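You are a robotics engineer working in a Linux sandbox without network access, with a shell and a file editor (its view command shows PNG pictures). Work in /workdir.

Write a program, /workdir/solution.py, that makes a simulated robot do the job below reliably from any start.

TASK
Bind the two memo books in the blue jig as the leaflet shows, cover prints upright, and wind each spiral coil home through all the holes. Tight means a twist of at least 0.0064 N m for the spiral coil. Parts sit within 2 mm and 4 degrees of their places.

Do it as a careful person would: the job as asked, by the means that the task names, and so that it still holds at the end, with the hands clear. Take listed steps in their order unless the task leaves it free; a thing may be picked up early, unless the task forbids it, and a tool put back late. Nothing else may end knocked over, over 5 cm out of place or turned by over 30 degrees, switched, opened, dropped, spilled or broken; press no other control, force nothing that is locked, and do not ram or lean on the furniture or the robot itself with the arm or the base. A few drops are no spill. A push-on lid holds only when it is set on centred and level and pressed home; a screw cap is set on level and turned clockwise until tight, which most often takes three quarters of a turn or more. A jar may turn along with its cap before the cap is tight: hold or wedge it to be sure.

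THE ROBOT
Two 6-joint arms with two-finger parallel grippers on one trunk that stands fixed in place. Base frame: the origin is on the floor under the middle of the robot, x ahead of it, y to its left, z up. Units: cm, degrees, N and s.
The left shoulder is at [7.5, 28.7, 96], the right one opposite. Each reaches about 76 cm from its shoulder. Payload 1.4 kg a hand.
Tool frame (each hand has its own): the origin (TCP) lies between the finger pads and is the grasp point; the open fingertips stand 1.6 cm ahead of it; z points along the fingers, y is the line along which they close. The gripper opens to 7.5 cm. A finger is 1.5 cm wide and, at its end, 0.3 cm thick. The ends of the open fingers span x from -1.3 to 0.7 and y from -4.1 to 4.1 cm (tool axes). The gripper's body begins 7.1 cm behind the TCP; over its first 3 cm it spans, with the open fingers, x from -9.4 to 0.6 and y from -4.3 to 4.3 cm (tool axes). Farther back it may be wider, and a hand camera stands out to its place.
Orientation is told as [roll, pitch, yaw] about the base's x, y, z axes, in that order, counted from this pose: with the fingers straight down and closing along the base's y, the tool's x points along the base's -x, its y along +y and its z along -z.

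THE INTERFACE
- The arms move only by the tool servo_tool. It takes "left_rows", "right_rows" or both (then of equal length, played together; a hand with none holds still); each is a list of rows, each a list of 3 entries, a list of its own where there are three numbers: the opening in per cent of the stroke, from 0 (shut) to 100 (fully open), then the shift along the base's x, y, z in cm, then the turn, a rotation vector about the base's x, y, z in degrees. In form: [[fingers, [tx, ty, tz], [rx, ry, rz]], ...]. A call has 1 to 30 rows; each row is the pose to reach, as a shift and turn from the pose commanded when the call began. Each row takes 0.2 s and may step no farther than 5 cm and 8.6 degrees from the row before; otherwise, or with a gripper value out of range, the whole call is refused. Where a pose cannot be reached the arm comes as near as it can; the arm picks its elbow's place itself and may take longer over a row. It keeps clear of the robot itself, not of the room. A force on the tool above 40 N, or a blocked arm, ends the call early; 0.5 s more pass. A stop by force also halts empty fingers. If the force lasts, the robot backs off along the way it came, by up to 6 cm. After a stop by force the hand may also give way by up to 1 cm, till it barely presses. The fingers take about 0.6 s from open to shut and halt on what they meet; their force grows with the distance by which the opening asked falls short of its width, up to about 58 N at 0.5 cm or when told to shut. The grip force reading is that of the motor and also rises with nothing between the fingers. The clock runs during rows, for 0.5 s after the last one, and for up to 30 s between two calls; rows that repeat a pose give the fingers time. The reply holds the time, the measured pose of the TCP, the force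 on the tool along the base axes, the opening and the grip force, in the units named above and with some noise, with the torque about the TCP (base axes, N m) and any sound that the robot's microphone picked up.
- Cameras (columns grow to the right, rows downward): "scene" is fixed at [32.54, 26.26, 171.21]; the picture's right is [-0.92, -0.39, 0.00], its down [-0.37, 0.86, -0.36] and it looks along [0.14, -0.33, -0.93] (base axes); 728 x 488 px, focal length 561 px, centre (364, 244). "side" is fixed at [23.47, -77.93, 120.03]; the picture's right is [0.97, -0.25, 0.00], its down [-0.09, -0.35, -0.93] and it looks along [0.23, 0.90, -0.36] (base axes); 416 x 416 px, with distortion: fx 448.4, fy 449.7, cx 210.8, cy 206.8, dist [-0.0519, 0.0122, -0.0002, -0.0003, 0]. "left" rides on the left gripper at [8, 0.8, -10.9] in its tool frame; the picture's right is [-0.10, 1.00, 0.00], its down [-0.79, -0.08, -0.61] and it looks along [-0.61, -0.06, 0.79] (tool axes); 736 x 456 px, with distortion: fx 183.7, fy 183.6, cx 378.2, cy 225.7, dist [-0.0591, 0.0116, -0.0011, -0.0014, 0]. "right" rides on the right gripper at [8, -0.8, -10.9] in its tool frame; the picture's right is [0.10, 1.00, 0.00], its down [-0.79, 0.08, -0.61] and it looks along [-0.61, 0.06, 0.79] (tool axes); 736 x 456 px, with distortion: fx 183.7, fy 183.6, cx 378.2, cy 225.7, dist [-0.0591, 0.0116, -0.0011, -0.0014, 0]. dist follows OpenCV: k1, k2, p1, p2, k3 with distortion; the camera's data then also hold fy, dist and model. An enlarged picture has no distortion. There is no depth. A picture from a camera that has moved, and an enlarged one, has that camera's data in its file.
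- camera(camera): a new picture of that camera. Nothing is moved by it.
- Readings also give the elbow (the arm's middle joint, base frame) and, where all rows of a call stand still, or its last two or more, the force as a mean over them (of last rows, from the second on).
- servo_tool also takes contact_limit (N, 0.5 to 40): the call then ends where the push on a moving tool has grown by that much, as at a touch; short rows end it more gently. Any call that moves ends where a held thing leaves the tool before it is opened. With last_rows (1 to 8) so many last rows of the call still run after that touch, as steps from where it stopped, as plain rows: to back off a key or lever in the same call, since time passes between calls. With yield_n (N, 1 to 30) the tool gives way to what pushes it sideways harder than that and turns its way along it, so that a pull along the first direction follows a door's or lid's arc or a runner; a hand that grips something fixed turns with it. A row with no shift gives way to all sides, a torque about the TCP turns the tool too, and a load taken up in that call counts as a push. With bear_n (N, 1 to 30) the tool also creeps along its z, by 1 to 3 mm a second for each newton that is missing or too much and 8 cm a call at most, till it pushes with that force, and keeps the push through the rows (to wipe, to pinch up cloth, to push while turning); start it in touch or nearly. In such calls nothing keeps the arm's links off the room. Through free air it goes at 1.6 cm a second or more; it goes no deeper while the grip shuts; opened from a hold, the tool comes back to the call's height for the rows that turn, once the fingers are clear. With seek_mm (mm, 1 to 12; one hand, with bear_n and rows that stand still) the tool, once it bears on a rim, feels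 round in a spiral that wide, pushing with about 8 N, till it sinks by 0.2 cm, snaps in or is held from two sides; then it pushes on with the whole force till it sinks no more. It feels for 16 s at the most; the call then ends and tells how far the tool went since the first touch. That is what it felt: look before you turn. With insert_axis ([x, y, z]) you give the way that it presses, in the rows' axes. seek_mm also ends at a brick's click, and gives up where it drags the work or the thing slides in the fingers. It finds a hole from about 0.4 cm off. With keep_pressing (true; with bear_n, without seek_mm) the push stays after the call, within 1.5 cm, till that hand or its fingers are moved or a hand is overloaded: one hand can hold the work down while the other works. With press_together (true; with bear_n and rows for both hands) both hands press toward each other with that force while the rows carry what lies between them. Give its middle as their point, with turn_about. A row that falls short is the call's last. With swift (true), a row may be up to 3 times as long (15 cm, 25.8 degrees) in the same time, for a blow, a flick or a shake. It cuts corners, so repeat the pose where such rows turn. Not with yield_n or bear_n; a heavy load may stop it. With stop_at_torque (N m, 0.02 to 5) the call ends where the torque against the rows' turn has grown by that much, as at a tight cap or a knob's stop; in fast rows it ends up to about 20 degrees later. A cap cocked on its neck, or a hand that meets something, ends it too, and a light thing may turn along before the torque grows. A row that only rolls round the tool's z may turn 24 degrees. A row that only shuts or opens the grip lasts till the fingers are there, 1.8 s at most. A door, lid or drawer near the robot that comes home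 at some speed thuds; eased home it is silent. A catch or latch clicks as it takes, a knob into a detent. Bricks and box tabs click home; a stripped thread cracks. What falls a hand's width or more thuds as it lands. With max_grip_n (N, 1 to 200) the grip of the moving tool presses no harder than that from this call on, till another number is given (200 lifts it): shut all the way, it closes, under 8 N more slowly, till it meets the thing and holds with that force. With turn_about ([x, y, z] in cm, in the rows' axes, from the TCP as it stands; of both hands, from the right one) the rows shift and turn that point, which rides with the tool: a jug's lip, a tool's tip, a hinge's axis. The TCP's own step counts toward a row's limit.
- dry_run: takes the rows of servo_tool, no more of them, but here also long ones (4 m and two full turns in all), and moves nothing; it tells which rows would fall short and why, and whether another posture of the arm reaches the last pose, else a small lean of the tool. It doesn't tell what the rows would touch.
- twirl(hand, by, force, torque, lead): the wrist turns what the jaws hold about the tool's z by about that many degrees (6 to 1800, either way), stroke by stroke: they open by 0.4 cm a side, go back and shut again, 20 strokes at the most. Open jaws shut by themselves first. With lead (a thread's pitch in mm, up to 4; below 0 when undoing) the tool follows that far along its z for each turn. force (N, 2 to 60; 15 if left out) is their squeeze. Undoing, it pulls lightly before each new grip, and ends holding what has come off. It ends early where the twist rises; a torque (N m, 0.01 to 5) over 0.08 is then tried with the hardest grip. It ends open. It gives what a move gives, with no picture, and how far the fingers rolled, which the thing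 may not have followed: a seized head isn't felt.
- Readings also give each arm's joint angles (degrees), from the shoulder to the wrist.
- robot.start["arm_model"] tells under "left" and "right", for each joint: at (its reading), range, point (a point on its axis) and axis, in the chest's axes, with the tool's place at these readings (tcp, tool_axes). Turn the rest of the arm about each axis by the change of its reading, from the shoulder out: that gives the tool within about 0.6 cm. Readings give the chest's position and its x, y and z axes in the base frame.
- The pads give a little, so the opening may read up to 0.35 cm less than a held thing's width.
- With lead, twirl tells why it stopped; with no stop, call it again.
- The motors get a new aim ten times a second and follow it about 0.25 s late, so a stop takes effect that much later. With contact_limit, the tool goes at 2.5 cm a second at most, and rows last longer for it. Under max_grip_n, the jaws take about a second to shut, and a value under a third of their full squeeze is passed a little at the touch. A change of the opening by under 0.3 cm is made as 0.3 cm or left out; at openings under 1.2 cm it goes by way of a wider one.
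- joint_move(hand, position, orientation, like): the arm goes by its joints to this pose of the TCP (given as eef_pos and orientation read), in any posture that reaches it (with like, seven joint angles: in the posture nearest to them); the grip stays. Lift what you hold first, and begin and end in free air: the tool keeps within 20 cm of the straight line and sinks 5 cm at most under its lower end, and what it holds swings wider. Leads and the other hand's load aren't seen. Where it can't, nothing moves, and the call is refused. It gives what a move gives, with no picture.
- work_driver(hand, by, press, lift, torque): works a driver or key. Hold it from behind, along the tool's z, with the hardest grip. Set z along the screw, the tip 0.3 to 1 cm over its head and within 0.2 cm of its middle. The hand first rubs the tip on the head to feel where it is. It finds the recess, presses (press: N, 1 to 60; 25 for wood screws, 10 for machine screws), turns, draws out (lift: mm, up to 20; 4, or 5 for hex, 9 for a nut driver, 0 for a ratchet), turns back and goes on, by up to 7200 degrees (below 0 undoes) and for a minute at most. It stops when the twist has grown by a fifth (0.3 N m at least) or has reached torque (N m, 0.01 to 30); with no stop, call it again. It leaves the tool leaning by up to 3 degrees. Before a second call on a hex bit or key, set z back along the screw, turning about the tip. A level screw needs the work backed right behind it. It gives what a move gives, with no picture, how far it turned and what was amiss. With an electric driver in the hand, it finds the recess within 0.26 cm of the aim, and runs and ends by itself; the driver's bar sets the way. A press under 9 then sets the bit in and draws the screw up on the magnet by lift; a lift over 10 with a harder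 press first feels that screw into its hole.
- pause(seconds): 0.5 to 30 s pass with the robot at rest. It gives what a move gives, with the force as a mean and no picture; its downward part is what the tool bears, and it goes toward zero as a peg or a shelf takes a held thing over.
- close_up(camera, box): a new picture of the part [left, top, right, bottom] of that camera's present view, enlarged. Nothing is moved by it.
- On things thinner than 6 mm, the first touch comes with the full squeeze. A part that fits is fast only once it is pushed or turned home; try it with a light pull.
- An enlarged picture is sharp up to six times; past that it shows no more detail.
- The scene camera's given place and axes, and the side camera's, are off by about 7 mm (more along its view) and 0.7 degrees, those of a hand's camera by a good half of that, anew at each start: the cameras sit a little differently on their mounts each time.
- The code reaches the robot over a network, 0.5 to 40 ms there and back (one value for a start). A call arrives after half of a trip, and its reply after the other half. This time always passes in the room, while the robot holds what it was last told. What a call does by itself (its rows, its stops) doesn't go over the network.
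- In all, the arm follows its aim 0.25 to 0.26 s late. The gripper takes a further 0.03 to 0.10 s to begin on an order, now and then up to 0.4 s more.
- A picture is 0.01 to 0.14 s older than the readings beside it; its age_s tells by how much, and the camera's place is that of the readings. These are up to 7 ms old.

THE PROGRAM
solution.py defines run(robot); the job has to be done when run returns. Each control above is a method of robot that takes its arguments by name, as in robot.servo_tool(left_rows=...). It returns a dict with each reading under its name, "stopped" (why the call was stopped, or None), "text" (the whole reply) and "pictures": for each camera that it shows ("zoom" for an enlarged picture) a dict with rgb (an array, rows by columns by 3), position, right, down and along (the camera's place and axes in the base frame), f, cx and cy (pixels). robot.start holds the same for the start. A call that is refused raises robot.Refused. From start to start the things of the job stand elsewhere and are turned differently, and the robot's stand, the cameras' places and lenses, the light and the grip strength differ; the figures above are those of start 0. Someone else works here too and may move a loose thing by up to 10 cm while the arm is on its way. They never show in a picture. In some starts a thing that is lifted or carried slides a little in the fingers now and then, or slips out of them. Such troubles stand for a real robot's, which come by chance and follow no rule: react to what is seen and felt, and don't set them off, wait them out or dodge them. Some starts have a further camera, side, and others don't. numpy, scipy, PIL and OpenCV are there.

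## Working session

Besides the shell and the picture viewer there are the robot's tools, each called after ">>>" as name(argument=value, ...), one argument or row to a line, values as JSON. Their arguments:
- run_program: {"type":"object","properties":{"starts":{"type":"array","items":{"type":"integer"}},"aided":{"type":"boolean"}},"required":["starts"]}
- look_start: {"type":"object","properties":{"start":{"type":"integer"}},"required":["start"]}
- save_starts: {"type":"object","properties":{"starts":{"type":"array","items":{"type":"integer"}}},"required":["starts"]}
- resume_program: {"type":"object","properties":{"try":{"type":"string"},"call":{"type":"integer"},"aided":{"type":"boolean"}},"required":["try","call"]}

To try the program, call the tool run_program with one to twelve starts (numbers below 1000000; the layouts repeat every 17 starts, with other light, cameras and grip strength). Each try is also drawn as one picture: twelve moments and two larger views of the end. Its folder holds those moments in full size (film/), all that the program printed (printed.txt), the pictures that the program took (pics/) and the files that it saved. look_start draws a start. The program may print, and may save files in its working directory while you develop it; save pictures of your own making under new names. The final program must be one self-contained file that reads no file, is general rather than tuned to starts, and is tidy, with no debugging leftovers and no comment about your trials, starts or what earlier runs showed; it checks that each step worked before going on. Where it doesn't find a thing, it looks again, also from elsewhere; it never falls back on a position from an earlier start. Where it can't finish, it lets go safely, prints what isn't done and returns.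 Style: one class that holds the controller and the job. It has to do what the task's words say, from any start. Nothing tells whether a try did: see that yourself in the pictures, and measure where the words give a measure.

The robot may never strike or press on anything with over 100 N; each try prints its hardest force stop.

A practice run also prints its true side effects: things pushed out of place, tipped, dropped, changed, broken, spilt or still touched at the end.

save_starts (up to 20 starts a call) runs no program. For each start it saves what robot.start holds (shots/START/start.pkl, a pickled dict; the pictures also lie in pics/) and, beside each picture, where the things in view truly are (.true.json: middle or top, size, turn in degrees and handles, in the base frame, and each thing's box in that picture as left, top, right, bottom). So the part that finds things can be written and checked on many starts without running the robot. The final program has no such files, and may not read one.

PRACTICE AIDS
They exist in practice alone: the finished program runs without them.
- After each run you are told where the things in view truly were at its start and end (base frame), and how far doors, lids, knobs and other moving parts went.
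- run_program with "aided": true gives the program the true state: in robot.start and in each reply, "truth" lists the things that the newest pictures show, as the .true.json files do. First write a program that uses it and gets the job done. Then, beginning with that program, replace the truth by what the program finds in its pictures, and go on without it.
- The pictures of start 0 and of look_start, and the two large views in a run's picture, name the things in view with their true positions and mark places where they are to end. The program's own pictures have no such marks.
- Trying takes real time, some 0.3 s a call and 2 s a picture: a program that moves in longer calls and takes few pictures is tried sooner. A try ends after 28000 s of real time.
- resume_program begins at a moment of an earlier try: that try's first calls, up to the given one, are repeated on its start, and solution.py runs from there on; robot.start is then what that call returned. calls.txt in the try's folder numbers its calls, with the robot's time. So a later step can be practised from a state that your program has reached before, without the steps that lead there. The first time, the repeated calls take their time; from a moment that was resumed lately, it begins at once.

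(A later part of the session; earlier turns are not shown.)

```bash
cd /workdir; sed -n 1,420p tools/bind.py
```

```text
from base import *

SIDES = ("left", "right")
TABLE_TOP = 74.0
OUTWARD = {"left": 1, "right": -1}
OTHER = {"left": "right", "right": "left"}
DOWN = np.diag([-1.0, 1, -1])
DEAD_BAND = np.array([0.32, 0.03, 0.78, 0.77, 0.68, 0.6])    # degrees; the shoulder's is per cm of the hand's reach
SAG = np.array([0, -0.16, -0.2, 0, 0, 0])
WANDER = 0.45
SPOTS = [0.065 * k ** 0.5 * np.array([np.cos(2.4 * k), np.sin(2.4 * k)]) * (k % 3 > 0) for k in range(18)]
LENS = np.array([8, 0, -10.9])


def leaning(heading, pitch):
    """Tool axes with the fingers turned from straight down toward a heading."""
    return turn(Z * heading) @ turn(-Y * pitch) @ DOWN


def blend(A, B, count):
    step = gap(A, B)
    return [A @ nudge(step * (k + 1) / count) for k in range(count)]


def shifted(T, shift):
    return pose(shift) @ T


class Binder:
    def __init__(self, robot):
        self.robot, self.now = robot, dict(robot.start)
        self.arms, self.things, self.slots = {}, {}, {}
        self.x, self.cov = np.zeros(0), np.zeros((0, 0))
        self.laid = dict.fromkeys(SIDES, 0)
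        self.pegged, self.doubted = [-4, 4], set()
        for side in SIDES:
            lens = view_of(robot.start["pictures"][side])
            self.arms[side] = Record(chain=chain_of(robot.start, side), way=np.zeros(6), stuck=np.zeros(6), opening=7.5, lens=lens,
                                     mount=inverse(self.reading(side)) @ lens.place, table=None)
            self.arms[side].seen = self.arms[side].aim = self.joints(side)
            self.unknown(side, [2] * 5 + [4] + [WANDER] * 6 + [0.4] * 3)
            self.unknown(side + " mount", [0.3] * 6)

    # ------------------------------------------------------------ what is believed

    def unknown(self, name, spread):
        if name not in self.slots:
            self.slots[name] = slice(len(self.x), len(self.x) + len(spread))
            self.x, self.cov = np.pad(self.x, (0, len(spread))), np.pad(self.cov, (0, len(spread)))
        s = self.slots[name]
        self.x[s] = self.cov[s] = self.cov[:, s] = 0
        self.loosen(name, spread)

    def loosen(self, name, spread):
        self.cov[self.slots[name], self.slots[name]] += np.diag(np.square(spread))

    def expect(self, name, body, place, spread, holder=None, **notes):
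        self.things[name] = Record(body=body, place=place, holder=holder, **notes)
        self.unknown(name, spread)

    def where(self, name, x=None):
        x = self.x if x is None else x
        thing = self.things[name]
        place = thing.place @ nudge(x[self.slots[name]])
        if thing.holder is None:
            return place
        return (self.tool if thing.holder in SIDES else self.where)(thing.holder, x) @ place

    def reading(self, side):
        angles = Rotation.from_euler("xyz", self.now[side + "_orientation"], degrees=True)
        return pose(self.now[side + "_eef_pos"], angles.as_matrix() @ DOWN)

    def joints(self, side):
        chain = self.arms[side].chain
        key = (*self.now[side + "_eef_pos"], *self.now[side + "_orientation"])
        if getattr(chain, "key", None) != key:
            chain.key, chain.q = key, solve(chain, self.reading(side), np.array(self.now[side + "_joint angles"])[chain.used], -3)[0]
        return chain.q

    def kept(self, side, q):
        """How much of the arm's local error, as last seen, still holds at q."""
        return np.exp(-np.sum((q - self.arms[side].seen) ** 2) / 55 ** 2)

    def true_chain(self, side, q, x=None):
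        chain, e = self.arms[side].chain, (self.x if x is None else x)[self.slots[side]]
        return Record(at=chain.at - e[:6] - self.kept(side, q) * e[6:12], points=chain.points + e[12:],
                      tool=shifted(chain.tool, e[12:]), axes=chain.axes, limits=chain.limits)

    def tool(self, side, x=None, q=None):
        q = self.joints(side) if q is None else q
        return forward(self.true_chain(side, q, x), q)[0]

    def camera(self, side, x=None):
        x = self.x if x is None else x
        return self.tool(side, x) @ self.arms[side].mount @ nudge(x[self.slots[side + " mount"]])

    def age(self, side):
        arm, q = self.arms[side], self.joints(side)
        if np.abs(q - arm.seen).max() > 0.15:
            kept, s = self.kept(side, q), slice(self.slots[side].start + 6, self.slots[side].start + 12)
            self.x[s] *= kept
            self.cov[s] *= kept
            self.cov[:, s] *= kept
            self.cov[s, s] += np.eye(6) * (WANDER ** 2 * (1 - kept ** 2) + 0.06 ** 2)
            arm.seen = q

    # ------------------------------------------------------------ seeing

    def call(self, name, **arguments):
        reply = getattr(self.robot, name)(**arguments)
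        self.now.update(reply)
        return reply

    def picture(self, side, points=None, border=2.0):
        """A picture by a hand's camera, enlarged to these points of the room if any are given."""
        arm = self.arms[side]
        if points is None:
            view = view_of(self.call("camera", camera=side)["pictures"][side])
        else:
            seen = carry(inverse(self.camera(side)), points)
            seen = seen[seen[:, 2] > np.maximum(2, 0.4 * np.abs(seen[:, :2]).max(1))]
            if not len(seen):
                return self.picture(side)
            pixels, rim = project(arm.lens, seen), border * arm.lens.f / seen[:, 2:]
            low = np.clip((pixels - rim).min(0), 0, arm.lens.size - 60)
            high = np.clip((pixels + rim).max(0), low + 60, arm.lens.size)
            view = view_of(self.call("close_up", camera=side, box=[*map(float, low), *map(float, high)])["pictures"]["zoom"])
        if arm.table is None:
            ground = np.array([(x, y, TABLE_TOP) for x in np.arange(32, 56, 0.7) for y in np.arange(-20, 30, 0.7)])
            arm.table = table_chroma(view, carry(inverse(view.place), ground))
        view.table, view.side = arm.table, side
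        T = view.place @ inverse(arm.mount)
        self.now[side + "_eef_pos"] = T[:3, 3]
        self.now[side + "_orientation"] = Rotation.from_matrix(T[:3, :3] @ DOWN).as_euler("xyz", degrees=True)
        for each in SIDES:
            self.age(each)
        return view

    def trough(self, side, x=None):
        return self.where("jig", x) @ station(1 if side == "left" else 0)

    def seat(self, side, layer):
        return self.trough(side) @ pose((-sum(THICK[:layer]) - THICK[layer] / 2, 6.4, 0))

    def scenery(self, without=()):
        """The bodies on the table and the hands, with their poses."""
        found = {name: (thing.body, self.where(name)) for name, thing in self.things.items()}
        for side in SIDES:
            found[side + " hand"] = (solid(hand_parts(self.now[side + "_opening"]), 99), self.tool(side))
            if self.laid[side]:
                stack = box((-sum(THICK[:self.laid[side]]), 0), (0, 12.75), (0, 7.6))
                found[side + " sheet"] = (solid([(stack, sheet_tint(side, self.laid[side] - 1))], 99), self.trough(side))
        return [item for name, item in found.items() if name not in without]

    def weigh(self, view, body, place, others, least=0.3, near=None):
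        """Fit a body to a picture, starting from its believed pose, and take the result into the belief."""
        def seen(x):
            return inverse(self.camera(view.side, x)) @ place(x)
        T0, C = seen(self.x), inverse(self.camera(view.side))
        pivot = pose(body.point.mean(0) * (1 - (body.wire > 0) * (X + Y)))
        H = slopes(lambda x: gap(T0 @ pivot, seen(x) @ pivot), self.x)[1]
        rough = np.diag(np.square([0.015] * 3 + [0.1] * 3))
        spread = H @ self.cov @ H.T + rough
        search = 1.5 * spread + 4 * rough
        if near is not None:
            search = np.linalg.inv(np.linalg.inv(search) + np.diag(1 / np.square(near)))
        hiding = [(other, C @ at, 0.25) for other, at in others]
        v, G, share = settle([(view, body, lambda v: T0 @ pivot @ nudge(v) @ inverse(pivot), lambda v: hiding)], np.zeros(6), search)
        pull = (G + np.linalg.inv(search)) @ v
        mix = np.linalg.inv(np.eye(6) + G @ spread)
        surprise = float(v @ np.linalg.solve(spread + 4 * rough, v))
        good = share >= least and surprise < 60
        self.note_fit(view, body, T0, T0 @ pivot @ nudge(v) @ inverse(pivot), hiding, v, G, share, surprise, good)
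        if good:
            gain = self.cov @ H.T @ mix
            self.x = self.x + gain @ pull
            self.cov = self.cov - gain @ G @ H @ self.cov
            self.cov = (self.cov + self.cov.T) / 2
        return good

    def note_fit(self, *a):
        pass

    def spot(self, view, name, **options):
        return self.weigh(view, self.things[name].body, lambda x: self.where(name, x), self.scenery([name]), **options)

    def look(self, side, *names, border=2.5, **options):
        """Measure these things with a hand's camera; tells whether all of them were found."""
        points = np.vstack([carry(self.where(name), self.things[name].body.point[::5]) for name in names])
        view = self.picture(side, points, border)
        return all([self.spot(view, name, **options) for name in names])

    def look_at_fingers(self, side):
        fingers = solid(finger_parts(self.now[side + "_opening"], 2), 0.12)
        keep = (fingers.point[:, 2] > -3.2) & (np.abs(fingers.along[:, 2]) + (fingers.point[:, 2] > 1.5) > 0.3)
        for name in ("point", "along", "one", "other", "tint"):
            setattr(fingers, name, getattr(fingers, name)[keep])
        view = self.picture(side, carry(self.tool(side), fingers.point), 1.2)
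        return self.weigh(view, fingers, lambda x: self.tool(side, x), [])

    def discover(self, view, name, parts, xs, ys, yaws):
        """Search a picture for a thing on the table, and measure it."""
        camera, body, before = self.camera(view.side), solid(parts), self.things.pop(name, None)
        level = self.where("jig")[2, 3] if "jig" in self.things else TABLE_TOP
        hand = inverse(camera) @ self.tool(view.side)
        covers = [carry(hand, corners) for corners, _ in finger_parts(self.now[view.side + "_opening"])]
        for score, x, y, yaw in seek(view, camera, body, level, xs, ys, yaws, covers):
            self.note("seek", name, score, x, y, yaw)
            if score > 0.42:
                self.expect(name, body, pose((x, y, level), turn(Z * yaw)), [3, 3, 0.15, 0.1, 0.1, 2 if name == "jig" else 8])
                if self.look(view.side, name, border=2, least=0.35, near=[1, 1, 1, 4, 4, 6]):
                    return True
                del self.things[name]
        if before:
            self.expect(name, before.body, before.place, [0] * 6)
        return False

    # ------------------------------------------------------------ moving

    def angles(self, side, goal, q=None, margin=2.0):
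        """The joint readings at which the tool truly has a pose, and by how much they miss it."""
        q = self.joints(side) if q is None else q
        for _ in range(2):
            q, miss = solve(self.true_chain(side, q), goal, q, margin)
        return q, miss

    def drive(self, side, path, slack=False, **options):
        """Play joint angles as rows, with each joint led by its dead band; with slack, the others rest."""
        arm, first = self.arms[side], self.joints(side)
        aims, turned = [arm.aim], first
        for q in path:
            moved = np.abs(q - turned) > (0.01 if slack else 0.2)
            arm.way = np.where(moved, np.sign(q - turned), 0 if slack else arm.way)
            T, points, _ = forward(arm.chain, q)
            band = DEAD_BAND * [1, np.hypot(*(carry(T, -11 * Z) - points[1])[:2]), 1, 1, 1, 1]
            band += slack * 0.17 * np.clip(arm.stuck * arm.way, 0, 4)
            turned, aim = np.where(moved, q, turned), q + SAG + arm.way * band
            step = gap(forward(arm.chain, aims[-1])[0], forward(arm.chain, aim)[0])
            count = int(1 + max(np.linalg.norm(step[:3]) / 4.2, np.linalg.norm(step[3:]) / 7.5))
            aims += list(np.linspace(aims[-1], aim, count + 1)[1:])
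        aims += aims[-1:] * 2
        for k in range(0, len(aims) - 1, 30):
            origin, *part = [forward(arm.chain, aim)[0] for aim in aims[k:k + 31]]
            rows = [[arm.opening / 0.075, (T[:3, 3] - origin[:3, 3]).tolist(),
                     turn_vector(T[:3, :3] @ origin[:3, :3].T).tolist()] for T in part]
            stopped = self.call("servo_tool", **{side + "_rows": rows}, **options)["stopped"]
            if stopped:
                arm.aim, arm.way = self.joints(side) + SAG, np.zeros(6)
                raise RuntimeError("the %s arm was stopped: %s" % (side, stopped))
        short = (self.joints(side) - first) * arm.way < 0.3 * np.abs(path[-1] - first)
        arm.aim, arm.stuck = aims[-1], slack * short * arm.way * (1 + np.maximum(0, arm.stuck * arm.way))

    def grip(self, side, opening, force=200):
        self.arms[side].opening = opening
        rows = [[opening / 0.075, [0, 0, 0], [0, 0, 0]]] * 2
        self.call("servo_tool", **{side + "_rows": rows}, max_grip_n=force)
        return self.now[side + "_opening"]

    def trace(self, side, poses, q=None, margin=2.0):
        """Joint angles along a list of poses, and the worst miss."""
        path, worst = [], 0
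        for T in poses:
            q, miss = self.angles(side, T, q, margin)
            path.append(q)
            worst = max(worst, miss)
        return path, worst

    def line(self, side, *goals, step=0.8, **options):
        poses = [self.tool(side)]
        for goal in goals:
            way = gap(poses[-1], goal)
            poses += blend(poses[-1], goal, int(1 + max(np.linalg.norm(way[:3]), np.linalg.norm(way[3:]) / 4) / step))
        self.drive(side, self.trace(side, poses[1:])[0], **options)

    def home_in(self, side, goal, point=(0, 0, 0), within=0.15, tries=5):
        """Correct the arm until a point of the tool is where the goal puts it."""
        arm = self.arms[side]
        for _ in range(tries):
            miss = gap(self.tool(side) @ pose(point), goal @ pose(point))
            if np.linalg.norm(miss[:3]) < within and np.linalg.norm(miss[3:]) < 1:
                return True
            q, wanted = self.joints(side), self.angles(side, goal)[0]
            _, points, axes = forward(arm.chain, q)
            lever = np.maximum(8, np.linalg.norm(np.cross(axes, carry(goal, point) - points), axis=1))
            error = np.abs(np.radians(wanted - q)) * lever
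            self.drive(side, [np.where(error >= min(error.max(), within / 2), wanted, q)], slack=True)
        return False

    def obstacles(self, side, without=()):
        """What a hand has to keep clear of: bodies with their poses."""
        found = self.scenery([side + " hand", side + " load", *without])
        found.append((solid([(box((-30, 18), (-60, 60), (60, 93)), ANY)], 99), np.eye(4)))
        if "jig" in self.things:
            room = [box((-60, 40), (-70, 70), (-9, 0)), box((-90, -20), (39.5, 80), (0, 90)),
                    [(x, y, z) for y in (-35, 35) for x, z in ((4.5, 0), (24, 27), (40, 0))]]
            found.append((solid([(corners, ANY) for corners in room], 99), self.where("jig")))
        if "peg board" in self.things and "coils" not in without:
            found += [(solid([(post(0.95, 0, 11), ANY)], 99), self.where("peg board") @ pose(Y * y)) for y in self.pegged]
        return found

    def outline(self, side, opening=None):
        """Points on a hand and what it holds, in the tool's axes."""
        opening = self.now[side + "_opening"] if opening is None else opening
        lens = carry(self.arms[side].mount, box((-1.5, 1.5), (-1.5, 1.5), (-1.5, 1.5)))
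        hand = solid(hand_parts(opening) + [(lens, ANY)], 1.2)
        points = [hand.point, hand.corners, np.linspace((0, 0, -11), LENS, 8)]
        if side + " load" in self.things:
            load = self.things[side + " load"].body
            points.append(carry(inverse(self.tool(side)) @ self.where(side + " load"), load.point[::3]))
        return np.vstack(points)

    @staticmethod
    def room_left(points, poses, obstacles):
        """About the least distance of moving points from the obstacles."""
        points, least = np.vstack([carry(T, points) for T in poses]), np.inf
        for body, place in obstacles:
            local = carry(inverse(place), points)
            least = min([least] + [(local @ p[:, :3].T + p[:, 3]).max(1).min() for p in body.planes])
        return least

    def hardship(self, side, opening, without=()):
        """A function that tells how badly a list of poses lacks room or reach."""
        points, obstacles = self.outline(side, opening), self.obstacles(side, without)
        return lambda poses, room=1.8: (3 * max(0, room - self.room_left(points, poses, obstacles))
                                        + 5 * self.trace(side, poses, self.arms[side].chain.at, 5)[1])

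    def travel(self, side, goal):
        """Go to a pose through free air, over whatever stands in the way."""
        q0, points, obstacles = self.joints(side), self.outline(side), self.obstacles(side)
        q1, miss = self.angles(side, goal, self.arms[side].chain.at)
        if miss > 1:
            raise RuntimeError("a pose is out of the %s arm's reach" % side)
        ends = [self.tool(side), self.tool(side, q=q1)]
        need = min(2.0, self.room_left(points, ends, obstacles) - 0.15)
        best = None
        for up0, up1 in sorted(((a, b) for a in (0, 4, 8, 13) for b in (0, 4, 8, 13)), key=sum):
            stops = [q0] + [self.angles(side, shifted(T, (-0.3 * up, 0, up)), q)[0]
                            for T, q, up in zip(ends, (q0, q1), (up0, up1)) if up] + [q1]
            path = [q for a, b in zip(stops, stops[1:]) for q in np.linspace(a, b, 2 + int(np.linalg.norm(b - a) / 4.5))[1:]]
            room = self.room_left(points, [self.tool(side, q=q) for q in path], obstacles)
            if best is None or room > best[0]:
                best = room, path
            if room >= need:
                break
        self.note("travel", side, "room", best[0], "need", need, up0, up1, "q", q1)
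        if best[0] < min(need, 0.3):
            raise RuntimeError("no free way for the %s arm" % side)
        self.drive(side, best[1])

    def note(self, *a):
        pass

    def viewpoint(self, side, point, target, below=14):
        """The pose at a point from which the camera sees a target clear of the fingers."""
        way, pitch = target - point, 0
        heading = np.degrees(np.arctan2(way[1], way[0]))
        for _ in range(4):
            ray = target - carry(pose(point, leaning(heading, pitch)), LENS)
            pitch = np.degrees(np.arctan2(np.hypot(*ray[:2]), -ray[2])) + below - 33
        return pose(point, leaning(heading, pitch))

    def stand_by(self, side, shift=(0, 0, 0)):
        """Wait out of the other hand's way, with a view of the table."""
        out = OUTWARD[side]
        if "jig" not in self.things:
            return self.travel(side, pose(np.array([35, 13 * out, 102]) + shift, leaning(0, 28)))
        jig = self.where("jig")[:3, 3]
        point = np.array([max(jig[0] - 22, 32), jig[1] + 16 * out, jig[2] + 27]) + shift
        return self.travel(side, self.viewpoint(side, point, jig + (0, -2 * out, 4)))

    # ------------------------------------------------------------ finding things

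    def find(self, name, sides, parts, xs, ys, yaws):
        """Search for a thing from the hands' waiting places and, failing that, from others."""
        for forth, aside, up in ((0, 0, 0), (3, -5, -4), (0, 6, 4), (6, 3, 0)):
            for side in sides:
                self.stand_by(side, (forth, aside * OUTWARD[side], up))
                view = self.picture(side)
                if "jig" in self.things:
                    self.spot(view, "jig")
                if self.discover(view, name, parts, xs, ys, yaws):
                    return self.doubted.discard(name)
        raise RuntimeError("the %s isn't to be found" % name)

    def find_rack(self, side):
        x, y, _ = self.where("jig")[:3, 3]
        ys = y + np.sort(np.array([4, 40]) * OUTWARD[side])
        self.find(side + " rack", [side], rack_parts(side, self.laid[side]), (x - 31, x + 6), ys, np.arange(-63, 64, 9))

    def find_board(self):
        x, y, _ = self.where("jig")[:3, 3]
        self.find("peg board", SIDES, board_parts(), (x - 31, x - 3), (y - 22, y + 22), np.arange(-63, 64, 9))

    def survey(self):
        """Find the jig, and learn from it and from the fingers how the arms and cameras truly stand."""
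        for side in SIDES:
            self.stand_by(side)
            self.picture(side)
            self.look_at_fingers(side)
        self.find("jig", SIDES, jig_parts(), (35, 75), (-20, 30), (-6, 0, 6))
        for side in SIDES:
            out = OUTWARD[side]
            self.spot(self.picture(side), "jig")
            self.travel(side, pose(self.where("jig")[:3, 3] + (-9, 9 * out, 20), turn(-Y * 20) @ leaning(-90 * out, 30)))
            self.look(side, "jig", border=5)
            self.grip(side, 2.4)
            self.look_at_fingers(side)
            self.find_rack(side)
        self.find_board()

    def confirm(self, side, name, *more, **options):
        """Measure a loose thing that a hand has come to; it has to be where it was."""
        if not self.look(side, name, *more, least=0.45, **options):
            self.doubted.add(name)
            raise RuntimeError("the %s isn't as it was" % name)

    def check_load(self, side, *watchers, **options):
        """Make sure that a hand still holds its load, and measure how that lies in the fingers."""
        load = side + " load"
        for times in (1, 3, 5):
```

```bash
cd /workdir; sed -n 420,857p tools/bind.py
```

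```text
        for times in (1, 3, 5):
            if self.now[side + "_opening"] < self.things[load].width - 0.045:
                break
            self.loosen(load, times * np.array(self.things[load].slides))
            if [self.look(each, "jig", load, **options) for each in watchers][-1]:
                return
        raise RuntimeError("the %s hand's load isn't to be seen" % side)

    # ------------------------------------------------------------ the sheets

    def plan_sheet(self, side, layer):
        """The grasp (in the sheet's axes) and the tilt that suit both the rack and the jig."""
        out, best = OUTWARD[side], None
        hand = self.outline(side, 2.4)
        rack = self.where(side + " rack") @ slot(layer)
        at_rack, at_jig = self.obstacles(side, [side + " rack"]), self.obstacles(side, ["jig", side + " sheet"])
        for tilt in (-14, -10, -18, -22):
            seat = self.seat(side, layer) @ pose(axes=turn(Y * (tilt - LEAN)))
            for lean in (28, 35, 20):
                for along in (1, 0, 2, -1, 3, -2, 4, -3):
                    grasp = pose((0, along * out, 7.1), leaning(-90 * out, lean))
                    there = [rack @ grasp, shifted(rack @ grasp, 4 * Z)]
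                    here = [seat @ grasp, shifted(seat @ grasp, (1.5, 0, 4)), shifted(seat @ grasp, (3.5, 0, 1.5))]
                    room = min(self.room_left(hand, there, at_rack), self.room_left(hand, here, at_jig))
                    cost = 3 * max(0, 1.8 - room) + abs(tilt + 14) / 8 + abs(lean - 28) / 15 + abs(along - 1) / 5
                    if best is None or cost < best[0]:
                        cost += 10 * self.trace(side, there + here, self.arms[side].chain.at)[1]
                        if best is None or cost < best[0]:
                            best = cost, grasp, tilt, (lean, along, room)
        self.note("plan", side, layer, best[0], best[2:])
        return best[1:3]

    def fetch_sheet(self, side, layer):
        name = side + " rack"
        if name in self.doubted:
            self.find_rack(side)
        grasp, tilt = self.plan_sheet(side, layer)
        empty = self.grip(side, 0, 25)
        self.grip(side, 2.4)

        def goal(up):
            return shifted(self.where(name) @ slot(layer) @ grasp, up * Z)

        self.travel(side, goal(5))
        self.loosen(name, [0.2, 0.2, 0, 0, 0, 1])
        self.confirm(side, name)
        self.line(side, goal(2.6))
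        self.confirm(side, name)
        self.line(side, goal(0), step=0.6)
        self.home_in(side, goal(0), within=0.2, tries=3)
        held = inverse(self.tool(side)) @ self.where(name) @ slot(layer)
        self.mark("closing", side)
        width = self.grip(side, 0, 25)
        self.note("width", width, "empty", empty, "held", gap(inverse(grasp), held))
        if not empty + 0.025 < width < THICK[layer] + 0.15:
            self.doubted.add(name)
            raise RuntimeError("the %s hand has missed its sheet" % side)
        normal, along = Y * np.sign(held[1, 0]), unit(held[:3, 1] * (1, 0, 1))
        held = pose(held[:3, 3] * (1, 0, 1), np.c_[normal, along, np.cross(normal, along)])
        self.expect(side + " load", solid([sheet_part(side, layer)]), held, [0.05, 0.15, 0.15, 1, 0.7, 0.7], side,
                    width=width, slides=[0.02, 0.2, 0.2, 2, 0.3, 0.3], source=(name, slot(layer)), tilt=tilt)
        self.things[name].body = solid(rack_parts(side, layer + 1))
        self.line(side, shifted(self.tool(side), 4 * Z), step=0.6)
        self.mark("lifted", side)

    def mark(self, *a):
        pass

    def fingertip(self, side, layer, axes, offset, front, along, up):
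        """The tool's pose with the fingers' ends, offset toward the jig's back, at a point before a sheet's seat."""
        point = carry(self.seat(side, layer), (-front, along, up))
        return pose(point - axes @ (Y * OUTWARD[side] * offset + 1.6 * Z), axes)

    def set_sheet(self, side, layer):
        """Lower the held sheet into the trough, leaning forward, and tip it back against the others."""
        load, thick = side + " load", THICK[layer]
        tilt = self.things[load].tilt

        def goal(front, up):
            """The tool's pose with the sheet's rear lower edge so far from its seat."""
            edge = self.seat(side, layer) @ pose((thick / 2 - front, self.skew, up), turn(Y * (tilt - LEAN))) @ pose(-X * thick / 2)
            return edge @ inverse(self.where(load)) @ self.tool(side)

        slant = np.radians(LEAN - tilt)
        free = 1.24 - sum(THICK[:layer]) - thick / np.cos(slant)
        floor = max(thick * np.sin(slant), 0.64 - free / np.tan(slant))
        self.travel(side, goal(1.5, 5.5))
        self.look(side, "jig")
        self.check_load(side, OTHER[side])
        self.line(side, goal(0.7, 3.6))
        self.check_load(side, side, OTHER[side])
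        self.mark("over", side)
        self.home_in(side, goal(0.35, 3.3), point=(inverse(self.tool(side)) @ self.where(load))[:3, 3])
        self.line(side, goal(-0.05, 2.2), goal(-0.15, floor - 0.15), step=0.4)
        self.note("down", gap(self.seat(side, layer), self.where(load)), "floor", floor)
        self.mark("down", side)
        axes = self.tool(side)[:3, :3]
        along = (inverse(self.seat(side, layer)) @ self.tool(side) @ pose(1.6 * Z))[1, 3]
        self.grip(side, 1.25)
        del self.things[load]
        self.laid[side] = layer + 1
        arc = [(thick / 2 + r * np.sin(a), r * np.cos(a))
               for a, r in zip(np.linspace(slant, np.arcsin((1.4 - thick) / 6.7), 4)[1:], (6.2, 6.5, 6.7))]
        self.line(side, *[self.fingertip(side, layer, axes, -0.62, front, along, up)
                          for front, up in arc + [(0.9 - thick / 2, 7.8), (1.5, 9.3)]], step=0.5)
        self.mark("laid", side)

    def press_sheet(self, side, layer, *slides):
        """Press a sheet against the back wall with the shut fingers, and slide it along the trough."""
        axes, face = turn(-Y * 14) @ leaning(-90 * OUTWARD[side], 28), THICK[layer] / 2 - 0.3
        self.grip(side, 0, 25)

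        def at(*point):
            return self.fingertip(side, layer, axes, 0.3, *point)

        self.travel(side, at(2.2, 0, 9))
        self.look(side, "jig")
        self.line(side, at(1.1, 0, 3.4), step=1)
        self.line(side, at(face, 0, 3.2), *[at(face, along, 2.9) for along in slides], step=0.3)
        self.note("pressed", carry(inverse(self.seat(side, layer)) @ self.tool(side), 0.3 * OUTWARD[side] * Y + 1.6 * Z), self.now[side + "_ft_force"])
        self.line(side, at(1.3, slides[-1], 3.4), at(2.2, 0, 9.5), step=1)
        self.mark("pressed", side)

    def sheet_error(self, side, book):
        """How far the front sheet of a book is from its seat: along the trough, and upward at its higher end."""
        name, layer = book + " sheet", self.laid[book] - 1
        seat = inverse(self.where("jig")) @ self.seat(book, layer) @ pose((-0.04, -0.03, 0.04), turn(Y * 0.6))
        view = self.picture(side, carry(self.trough(book), box((-2, 1), (-2, 15), (-2, 10))), 1)
        self.spot(view, "jig")
        for spread in ([0.06, 0.2, 0.1, 0.5, 0.7, 0.3], [0.15, 0.6, 0.8, 6, 2, 1]):
            self.expect(name, solid([sheet_part(book, layer)], 0.15), seat, spread, "jig")
            if self.spot(view, name, least=0.5):
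                ends = carry(inverse(self.where("jig") @ seat) @ self.where(name), [(0, -6.35, 0), (0, 6.35, 0)])
                return ends[:, 1].mean(), ends[:, 2].max()
        return None

    def lay(self, side, layer):
        """Bring a sheet from its rack to its seat."""
        if self.laid[side] == layer:
            if side + " load" not in self.things:
                self.fetch_sheet(side, layer)
            self.set_sheet(side, layer)
        slides = [-0.6]
        for limit in (0.17, 0.17, 0.22, 0.3):
            self.press_sheet(side, layer, *slides)
            self.stand_by(side)
            error = self.sheet_error(side, side) or self.sheet_error(OTHER[side], side)
            self.note("error", side, layer, np.array(error or 9.))
            if error and max(error) < limit:
                return
            slides = [1.2, -0.6] if error and error[1] > 0.4 else [-0.6 - min(error[0], 2) if error else -0.6]
        raise RuntimeError("a sheet of the %s book isn't in its seat" % side)

    # ------------------------------------------------------------ the coils

    def plan_coil(self, book, peg):
        """The hand, its grasp on the coil and its heading over the book that suit both the peg and the book."""
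        foot, mouth = self.where("peg board") @ pose((0, peg, 1.2)), self.where(book + " sheet") @ pose(MOUTH)
        others = [y for y in self.pegged if y != peg]
        self.pegged, both = others, self.pegged
        hardship = {side: self.hardship(side, 3.6) for side in SIDES}
        self.pegged = both

        def grasp(lean, height, heading):
            return pose(height * Z, leaning(heading, lean)) @ pose(-0.3 * Z)

        def at_peg(side, lean, height, heading):
            T = pose(foot[:3, 3]) @ grasp(lean, height, heading)
            return hardship[side]([T, T @ pose(-4 * Z), shifted(T, 5 * Z)], 1.3)

        def at_book(side, lean, height, heading):
            return hardship[side]([mouth @ pose(up * Z) @ grasp(lean, height, heading) for up in (-0.3, 3)], 1.2)

        def both_places(*hold):
            headings = [(abs(heading) / 90, *hold, heading) for heading in range(-90, 91, 15)]
            found[hold] = cheapest(headings, at_peg), cheapest([(2 * c, *rest) for c, *rest in headings], at_book)
            return found[hold][0][0] + found[hold][1][0]

        found = {}
        cost, *hold = cheapest([((side != book) / 2 + (lean - 40) / 25 + (height - 3.2) / 2, side, lean, height)
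                                for side in SIDES for lean in (40, 50, 60, 68) for height in (3.2, 4.4, 6)], both_places)
        pick, enter = (option[-1] for option in found[tuple(hold)])
        self.note("plan coil", cost, hold, pick, enter)
        return hold[0], inverse(foot) @ pose(foot[:3, 3]) @ grasp(*hold[1:], pick), enter

    def find_ends(self, view, name, low, high):
        """Find where a coil begins on its screw line, between two heights."""
        heights, count = np.arange(low, high + WIRE_LENGTH, PITCH / 40), round(WIRE_LENGTH / PITCH * 40)
        C = inverse(self.camera(view.side))
        others = [(body, C @ at, 0.08) for body, at in self.scenery([name])]
        evidence = wire_evidence(view, C @ self.where(name), heights, others)
        score = np.convolve(evidence, np.ones(count), "valid")
        best = np.flatnonzero(score > score.max() - 1)
        self.note_ends(view, C @ self.where(name), heights, others, evidence, heights[best], score.max())
        self.things[name].body = coil(np.clip(self.things[name].body.foot, *heights[best[[0, -1]]] - 0.08))
        return self.things[name].body.foot

    def foot(self, name):
        return self.where(name) @ pose(self.things[name].body.foot * Z)

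    def fetch_coil(self, book):
        if "peg board" in self.doubted:
            self.find_board()
        peg = max(self.pegged, key=lambda y: OUTWARD[book] * self.where("peg board")[1, 1] * y)
        side, grasp, heading = self.plan_coil(book, peg)
        foot = pose((0, peg, 1.2))

        def goal():
            return pose(self.foot("coil")[:3, 3], self.where("peg board")[:3, :3]) @ grasp

        self.grip(side, 3.6)
        self.travel(side, shifted(self.where("peg board") @ foot @ grasp @ pose(-4.5 * Z), 3 * Z))
        self.loosen("peg board", [0.5, 0.5, 0, 0, 0, 2])
        self.confirm(side, "peg board")
        self.expect("coil", coil(), foot, [0.12, 0.12, 0.3, 1, 1, 0.01], "peg board")
        self.confirm(side, "peg board", "coil", border=1.5)
        self.things["coil"].body = body = coil(0.2 - self.x[self.slots["coil"]][2])
        self.line(side, goal() @ pose(-3 * Z))
        self.confirm(side, "peg board", "coil", border=1.5)
        self.line(side, goal(), step=0.5)
        self.look(side, "coil", border=1.5)
        self.home_in(side, goal())
        held = inverse(self.tool(side)) @ self.where("coil")
        del self.things["coil"]
        width = self.grip(side, 0, 20)
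        self.note("width", width, "foot", body.foot)
        if abs(width - 1.72) > 0.25:
            self.doubted.add("peg board")
            raise RuntimeError("the %s hand has missed its coil" % side)
        self.pegged.remove(peg)
        self.expect(side + " load", body, held, [0.15, 0.15, 0.1, 1.5, 1.5, 0.01], side,
                    width=1.4, slides=[0.1, 0.1, 0.1, 1, 1, 0], source=("peg board", foot), heading=heading)
        self.line(side, shifted(self.tool(side), 4.5 * Z), step=0.5)
        self.look(side, side + " load", border=1.5)
        self.mark("picked", side)

    def watch(self, side, target):
        """Put a hand where its camera sees a point of the jig from the hand's own side."""
        hardship = self.hardship(side, None)

        def place(angle, away, up):
            return self.viewpoint(side, target + turn(Z * OUTWARD[side] * -angle) @ (-away * X) + up * Z, target, 22)

        cost, *best = cheapest([(abs(angle - 72) / 30 + (away - 12) / 8 + (up - 8) / 8, angle, away, up) for angle in (72, 60, 48, 36)
                                for away in (12, 16, 21) for up in (8, 12, 17)], lambda *a: hardship([place(*a)], 4))
        self.note("watch", cost, best)
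        self.travel(side, place(*best))

    def mouth(self, book):
        return self.where(book + " sheet") @ pose(MOUTH)

    def enter_coil(self, book, side):
        """Set the held coil on the book's edge, again and again, until it has caught in the top hole."""
        load, cover = side + " load", book + " sheet"

        def held():
            return inverse(self.tool(side)) @ self.foot(load)

        def over(up):
            spin = self.things[load].heading - np.degrees(np.arctan2(held()[2, 1], held()[2, 0]))
            return self.mouth(book) @ pose(up * Z, turn(Z * spin)) @ inverse(held())

        def tip():
            """The coil's tip as seen from the mouth, and how the joints move it."""
            point, frame = held()[:3, 3], inverse(self.mouth(book))
            return slopes(lambda q: carry(frame @ self.tool(side, q=q), point), self.joints(side))

        def aim(spot):
            """Set the wrist so that the shoulder alone will bring the tip down on a spot."""
            for k in range(8):
                at, J = tip()
                sideways = J[:2] - np.outer(J[:2, 1], J[2]) / J[2, 1]
                miss = spot - at[:2] + J[:2, 1] * at[2] / J[2, 1]
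                change = np.zeros(6)
                change[3:5] = np.linalg.solve(sideways[:, 3:5], miss)
                change *= np.linalg.norm(sideways * change, axis=0) > 0.07
                if not change.any() or k == 7:
                    break
                if at[2] + J[2] @ change < 0.15:
                    nod(0.5 - J[2] @ change, 0.25)
                self.drive(side, [self.joints(side) + change], slack=True)
            return k, spot - miss

        def nod(height, short):
            """Raise or lower the tip with the shoulder alone."""
            way = np.sign(height - tip()[0][2])
            for _ in range(4):
                at, J = tip()
                if (height - at[2]) * way > short:
                    self.drive(side, [self.joints(side) + np.eye(6)[1] * (height - at[2]) / J[2, 1]], slack=True)

        def cover_lifted(slid=0.6):
            near = self.picture(side, carry(self.mouth(book), box((-1, 1), (-4, 1), (-3, 3 + tip()[0][2]))), 0.3)
            starts = np.linspace((-0.1, 2.5, 6), (-0.1, 5, 6), 15)
            edge = 6 + reach_of_colour(near, inverse(self.camera(side)) @ self.where(cover), starts, Z)
            self.note("edge", edge)
            if edge > 7.95:
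                return True
            self.spot(near, cover), self.spot(near, load)
            self.find_ends(near, load, self.things[load].body.foot - slid, self.things[load].body.foot + slid)
            far = self.picture(OTHER[side], carry(self.mouth(book), box((-1, 1), (-5, 1), (-3, 3))), 0.5)
            self.spot(far, cover), self.spot(far, load)
            return False

        self.travel(side, over(3))
        self.watch(OTHER[side], self.mouth(book)[:3, 3])
        self.check_load(side, OTHER[side], side)
        for each in SIDES:
            self.look(each, cover, load)
        self.line(side, over(1.8), step=0.5)
        cover_lifted(1.6)
        self.line(side, over(0.8), step=0.5)
        self.home_in(side, over(0.7), point=held()[:3, 3])
        cover_lifted()
        self.mark("hover", side)
        for spot in SPOTS:
            aimed = aim(np.array(spot))
            nod(-0.35, 0.35)
            self.probe(side, book, aimed, tip()[0])
            nod(0.45, 0.25)
            self.note("up", tip()[0])
            self.loosen(load, [0.05, 0.05, 0.05, 0.5, 0.5, 0])
            if cover_lifted():
                nod(-0.45, 0.25)
                body = self.things[load].body
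                place = pose(MOUTH) @ pose((-0.33 - body.foot) * Z, (inverse(self.mouth(book)) @ self.where(load))[:3, :3])
                self.things.pop(load)
                self.expect(book + " coil", body, place, [0.1, 0.1, 0.3, 1, 1, 0.01], cover)
                self.grip(side, 4)
                self.line(side, self.tool(side) @ pose(-3.5 * Z))
                self.mark("caught", side)
                return
        raise RuntimeError("the coil doesn't catch in the %s book" % book)

    def wind_coil(self, book):
        """Roll the coil down with one finger, then twist it tight."""
        name, cover = book + " coil", book + " sheet"

        def finger(lean, heading, along, off, up):
            """The tool's pose by the lowest corner of its left finger, which is so far off the coil's left side."""
            corner = pose(axes=turn(Z * heading)) @ pose((along, 0.88 + off, up), leaning(0, lean))
            return self.mouth(book) @ corner @ pose((-0.49, -2, -1.6))

        def penalty(side, *slant):
            return hardship[side]([finger(*slant, *at) for at in ((-3, 0.6, 3), (0, 0, 1.4), (3, 0, 0.8))]
                                  + [finger(slant[0], slant[1] + swing, 1.5, 1.1, 0.9) for swing in (-15, 15)], 1.2)

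        def depth():
            """How far the coil's tip is down from the top of the book."""
            view = self.picture(side, carry(self.mouth(book), box((-1, 1), (-5, 1), (-8, 10))), 0.5)
            self.loosen(cover, [0.03, 0.05, 0.03, 0.1, 0.3, 0.1])
            self.spot(view, "jig"), self.spot(view, cover), self.spot(view, name)
            top = (inverse(self.where(name)) @ self.mouth(book))[2, 3]
            return top - self.find_ends(view, name, top - 8, top + 1)

        def stroke(count, press=0.35):
            rub = [(0, 0.5, 1.45), (0, -press, 1.4), (2.9, -press, 0.7), (2.9, 0.6, 0.8), (-0.3, 0.6, 1.55)]
            self.line(side, *[finger(*slant, *at) for at in rub * count], step=0.4)

        hardship = {side: self.hardship(side, 4, [cover, name, OTHER[side] + " hand"]) for side in SIDES}
        cost, side, *slant = cheapest([((side != book) / 2 + (lean - 60) / 10 + abs(heading - 10) / 15, side, lean, heading)
                                       for side in SIDES for lean in (60, 66, 72) for heading in (3, 10, 18, 26)], penalty)
        self.note("plan wind", cost, side, slant)
        self.stand_by(OTHER[side])
        self.grip(side, 4)
        self.travel(side, finger(*slant, -3, 0.6, 3))
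        self.look(side, "jig", cover)
        self.line(side, finger(*slant, -0.3, 0.6, 1.55))
        for _ in range(12):
            down = depth()
            self.probe2(side, book, down)
            if down > 6.85:
                break
            stroke(int(np.clip((7.5 - down) / 0.35, 1, 4)))
        stroke(2)
        self.probe2(side, book, depth())
        self.mark("wound", side)
        lean, heading = slant
        self.line(side, finger(lean, heading + 15, 1.5, 1.12, 0.9))
        self.look(side, cover, name, border=0.5)
        self.home_in(side, finger(lean, heading + 15, 1.5, 1.12, 0.9), tries=3)
        self.grip(side, 0, 3)
        axis = self.mouth(book)
        self.line(side, *[axis @ pose(-Z * swing / 200, turn(-Z * swing)) @ inverse(axis) @ self.tool(side) for swing in (10, 20, 30)], step=0.5)
        self.probe2(side, book, 0)
        self.grip(side, 4)
        self.line(side, finger(lean, heading, -0.3, 0.6, 1.55))
        self.probe2(side, book, depth())
        self.line(side, finger(*slant, -3, 0.6, 3))
        self.mark("tight", side)

    def bind(self, book):
        """Bring a coil from its peg into a book, and wind it home."""
        if book + " coil" not in self.things:
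            if not self.loaded():
                self.fetch_coil(book)
            self.enter_coil(book, self.loaded()[0])
        self.wind_coil(book)
        for side in SIDES:
            self.stand_by(side)

    # ------------------------------------------------------------ the job

    def loaded(self):
        return [side for side in SIDES if side + " load" in self.things]

    def withdraw(self):
        """After a setback, take the hands away from the work and see what they still hold."""
        self.things.pop("coil", None)
        for side in SIDES:
            load = self.things.get(side + " load")
            if load and self.grip(side, 0, 25) < load.width - 0.045:
                self.doubted.add(load.source[0])
                self.pegged += [load.source[1][1, 3]] if load.body.wire else []
                del self.things[side + " load"]
            if side not in self.loaded():
                self.grip(side, max(2.4, self.now[side + "_opening"]))
            if self.tool(side)[2, 3] < TABLE_TOP + 20:
                self.line(side, shifted(self.tool(side), 5 * Z) @ pose(-2 * Z * (side not in self.loaded())))
            self.stand_by(side)

    def persist(self, step, *arguments):
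        for left in (3, 2, 1, 0):
            try:
                return step(*arguments)
            except RuntimeError as trouble:
                self.note("TROUBLE", trouble)
                self.withdraw()
                if not left:
                    raise

    def work(self):
        steps = [("survey", self.survey)]
        steps += [("sheet", self.lay, side, layer) for layer in range(4) for side in SIDES]
        steps += [("coil", self.bind, book) for book in SIDES]
        for k, (_, *step) in enumerate(steps):
            self.mark(*_.split(), step[1:])
            self.persist(*step)
```

```bash
cd /workdir; cat tools/wrap.py; cat tools/lg.sh; cat tools/fm.py; ls runs | tail -5; ls runs/$(ls runs | tail -1)
```

```text
import pickle, time, os
import bind
from bind import *
np.set_printoptions(precision=2,suppress=True,linewidth=220)
KEEP=('arms','things','slots','x','cov','taken','laid','pegged','n','k')
class Dbg(Binder):
    n=0;k=0;truthful=False;skew=0;J=None
    def __init__(s,robot,state=None):
        if state is None:super().__init__(robot)
        else:
            s.robot=robot;s.__dict__.update(pickle.load(open(state,'rb')));s.now.update(robot.start)
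    def call(s,name,**a):
        s.n+=1;r=super().call(name,**a)
        if r.get('stopped') or any(w in r['text'] for w in('sound','hear','thud','click','crack','microph')):print('   call',s.n,name,'STOP',r.get('stopped'),r['text'][-200:])
        return r
    def note(s,*a):print('  ',*[np.round(v,2) if isinstance(v,(float,np.floating)) else v for v in a])
    def note_fit(s,view,body,T0,T,hiding,v,G,share,surprise,good):
        s.k+=1;im=((view.rgb/255.)**.75*255).astype('u1')
        for TT,col in((T0,(255,255,0)),(T,(255,0,0) if good else (255,0,255))):
            for u,w in edge_points(view,body,TT,hiding,600 if TT is T else 150)[1]:cv2.circle(im,(int(round(u)),int(round(w))),1,col,-1)
        cv2.putText(im,str(s.k),(5,25),0,.9,(255,255,255),2)
        cv2.imwrite(f'fit{s.k:03d}.jpg',im[...,::-1])
        name=next((n for n,t in s.things.items() if t.body is body),'other')
        print(f'   fit{s.k} {view.side[0]} {name}',v,'sd',np.sqrt(np.diag(np.linalg.inv(G+np.eye(6)*.05))),f'share {share:.2f} surprise {surprise:.0f}','' if good else 'BAD')
    def save(s):
        pickle.dump({k:v for k,v in s.__dict__.items() if k not in('robot','note_fit')}|{'now':{k:v for k,v in s.now.items() if k!='pictures'}},open(f'state{s.n}.pkl','wb'))
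    def mark(s,what,side):
        print(f'== {what} {side} call {s.n} t={s.now["time"]}');s.save()
        if s.truthful and what in('down','laid','pressed','coil'):s.peek(what,side)
    def peek(s,what,side,name='jig'):
        v=s.picture(OTHER[side],carry(s.trough(side),box((-2,1),(-1,15),(0,12))),1)
        cv2.imwrite(f'peek{s.n:03d}_{what}.jpg',v.rgb[...,::-1])
        J=s.where('jig')[:3,3]
        for t in s.now.get('truth',[]):
            if np.abs(np.array(t['centre'][:2])-s.trough(side)[:2,3]-[0,7]).max()<8:print('      truth',t['name'],t['centre'],t.get('yaw'),t.get('tilt'))
    def snap(s,side,name,points,border=1.):
        v=s.picture(side,points,border);cv2.imwrite(name+'.png',v.rgb[...,::-1])
        pickle.dump((v,s.camera(side),s.tool(side),{n:s.where(n) for n in s.things},s.now.get('truth')),open(name+'.pkl','wb'));return v
    def truth(s,word='coil'):
        for t in s.now.get('truth',[]):
            if word in t['name']:print('      truth',{k:v for k,v in t.items() if k!='box'})
    def fix(s):
        for a in s.arms.values():a.stuck=getattr(a,'stuck',np.zeros(6))
        for t in s.things.values():
            if not hasattr(t.body,'wire'):t.body.wire=0
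        return s
    def tr(s,tag,side='left',pic=False):
        if pic:s.peek2(tag,side)
        y=s.trough(side)[1,3]+7;o=''
        for t in s.now.get('truth',[]):
            if abs(t['centre'][1]-y-(6 if 'coil' in t['name'] else 0))<4 and t['centre'][0]>s.trough(side)[0,3]-4 and t['name'] in('spiral coil','front cover','back board'):o+=f" {t['name'][:2]} {t['centre']} {t['yaw']} {t['tilt']}"
        print(tag,s.n,o,'| F',s.now[side+'_ft_force'],'w',s.now[side+'_opening'],s.now[side+'_gripper_force'])
    def peek2(s,tag,side):
        v=s.picture(OTHER[side],carry(s.trough(side),box((-2,1),(8,15),(0,17))),1)
        cv2.imwrite(f'peek{s.n:03d}_{tag}.jpg',v.rgb[...,::-1])
    def rel(s,side='left',J=None):
        if not s.truthful:return ''
        J=np.r_[np.round((s.where('jig')[:2,3]-(2,-.5))/5)*5+(2,-.5),74] if s.J is None else s.J
        """true coil bottom in the true trough frame (assuming it leans as the trough)"""
        T=pose(J)@station(1 if side=='left' else 0);o=''
        for t in s.now.get('truth',[]):
            c=carry(inverse(T),t['centre'])
            if t['name']=='spiral coil' and abs(c[1]-12.75)<4 and abs(c[0])<4:o+=f"coil {c-4.9*Z} yaw {t['yaw']} tilt {t['tilt']}"
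        for t in s.now.get('truth',[]):
            c=carry(inverse(T),t['centre'])
            if t['name'] in('back board','front cover') and abs(c[1]-6.4)<4 and abs(c[0])<4:o+=f" | {t['name'][0]} {c-[0,6.35,3.8]} {t['tilt']}"
        return o
    def tr(s,tag,side='left',hand='left',pic=True):
        if pic:s.peek2(tag,side,hand)
        b=gap(s.trough(side),s.where(hand+' load')) if hand+' load' in s.things else ''
        print(f'{tag:8s}',s.n,s.rel(side),'\n        belief',b,'F',s.now[hand+'_ft_force'],'w',s.now[hand+'_opening'])
    def peek2(s,tag,side,hand='left'):
        v=s.picture(OTHER[hand],carry(s.trough(side),box((-2,1),(10,15),(4,12))),1)
        cv2.imwrite(f'peek{s.n:03d}_{tag}.jpg',v.rgb[...,::-1])
    def at(s,up,az,x=-.62,y=12.8,side='left',hand='left'):
        C=inverse(s.tool(hand))@s.where(hand+' load');f=C[:3,:3].T@Z;az0=np.degrees(np.arctan2(f[1],f[0]))
        return s.trough(side)@pose((x,y,7.6+up),turn(Z*(az-az0)))@inverse(C)
    def tip(s,hand='left'):return (inverse(s.tool(hand))@s.where(hand+' load'))[:3,3]
    def true(s,name,side='left',hand='left',pic=True):
        if pic:s.picture(hand,carry(s.trough(side),box((-2,1),(0,15),(0,12))),1)
        T=pose(s.J)@station(1 if side=='left' else 0)
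        for t in s.now.get('truth',[]):
            c=carry(inverse(T),t['centre'])
            if t['name']==name and abs(c[0])<4 and abs(c[1]-(12.75 if 'coil' in name else 6.4))<4:
                return np.r_[c-([0,0,4.9] if 'coil' in name else [0,6.35,3.8]),t['yaw'],t['tilt']]
        return np.zeros(5)*np.nan
    offsets=[(0,0),(-.12,0),(0,.12),(.12,0),(0,-.12),(0,0),(-.12,.12),(.12,.12),(.12,-.12),(-.12,-.12),(-.24,0),(.24,0),(0,.24),(0,-.24)]
    def probe(s,side,book,aimed,tip):
        if s.truthful:s.picture(OTHER[side],carry(s.trough(book),box((-2,1),(10,15),(4,12))),1)
        print('   peck',s.n,'tries',aimed[0],'landing',aimed[1],'bottom',tip,s.rel(book))
    def probe2(s,side,book,down):
        if s.truthful and down==0:s.picture(side,carry(s.trough(book),box((-2,1),(10,15),(4,12))),1)
        print('   wind',s.n,'down %.2f'%down,s.rel(book))
    def note_ends(s,view,place,heights,others,evidence,best,score):
        s.k+=1;pickle.dump((view,place,heights,others,s.now.get('truth')),open(f'ends{s.k:03d}.pkl','wb'));im=((view.rgb/255.)**.75*255).astype('u1')
        for p,k,h in zip(project(view,carry(place,helix(heights))),evidence,heights):
            if k:cv2.circle(im,tuple(np.round(p).clip(-9,999).astype(int).tolist()),1,(0,255,0) if k>0 else (255,0,0) if k<-.2 else (0,0,255),-1)
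        cv2.imwrite(f'fit{s.k:03d}.jpg',im[...,::-1]);print(f'   ends{s.k}',best[[0,-1]],'score %.0f'%score)
#!/bin/bash
# lg.sh run : short log
cat /workdir/runs/$1*/printed.txt | grep -v -e '   fit.*[0-9] $' -e travel -e resid | cut -c1-${2:-200}
import sys,glob,cv2,numpy as np
# fm.py run cols scale pattern|numbers...
run=sorted(glob.glob(f'/workdir/runs/{sys.argv[1]}*'))[0];cols=int(sys.argv[2]);sc=float(sys.argv[3]);fs=[]
for a in sys.argv[4:]:
    if a.replace('-','').isdigit():
        r=[int(v) for v in a.split('-')];fs+=[f'{run}/fit{k:03d}.jpg' for k in range(r[0],r[-1]+1)]
    else:fs+=sorted(glob.glob(f'{run}/{a}'))
M=[]
for f in fs:
    im=cv2.imread(f)
    if im is None:continue
    k=min(736/im.shape[1],456/im.shape[0])*sc;im=cv2.resize(im,None,fx=k,fy=k,interpolation=cv2.INTER_AREA)
    m=np.zeros((int(456*sc)+2,int(736*sc)+2,3),'u1');m[:im.shape[0],:im.shape[1]]=im;M.append(m)
M+=[M[0]*0]*(-len(M)%cols)
cv2.imwrite('/workdir/v/a.png',np.vstack([np.hstack(M[i:i+cols]) for i in range(0,len(M),cols)]))
038_start0
038_start15
039_start10
040_start10
041_start1
calls.txt
film
film.png
fit001.jpg
fit002.jpg
fit003.jpg
fit004.jpg
fit005.jpg
fit006.jpg
fit007.jpg
fit008.jpg
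fit009.jpg
fit010.jpg
fit011.jpg
fit012.jpg
fit013.jpg
fit014.jpg
fit015.jpg
fit016.jpg
fit017.jpg
fit018.jpg
fit019.jpg
fit020.jpg
fit021.jpg
fit022.jpg
fit023.jpg
fit024.jpg
fit025.jpg
fit026.jpg
fit027.jpg
fit028.jpg
fit029.jpg
fit030.jpg
fit031.jpg
pics
printed.txt
solution.py
state38.pkl
state40.pkl
state46.pkl
state50.pkl
state52.pkl
state58.pkl
state69.pkl
```

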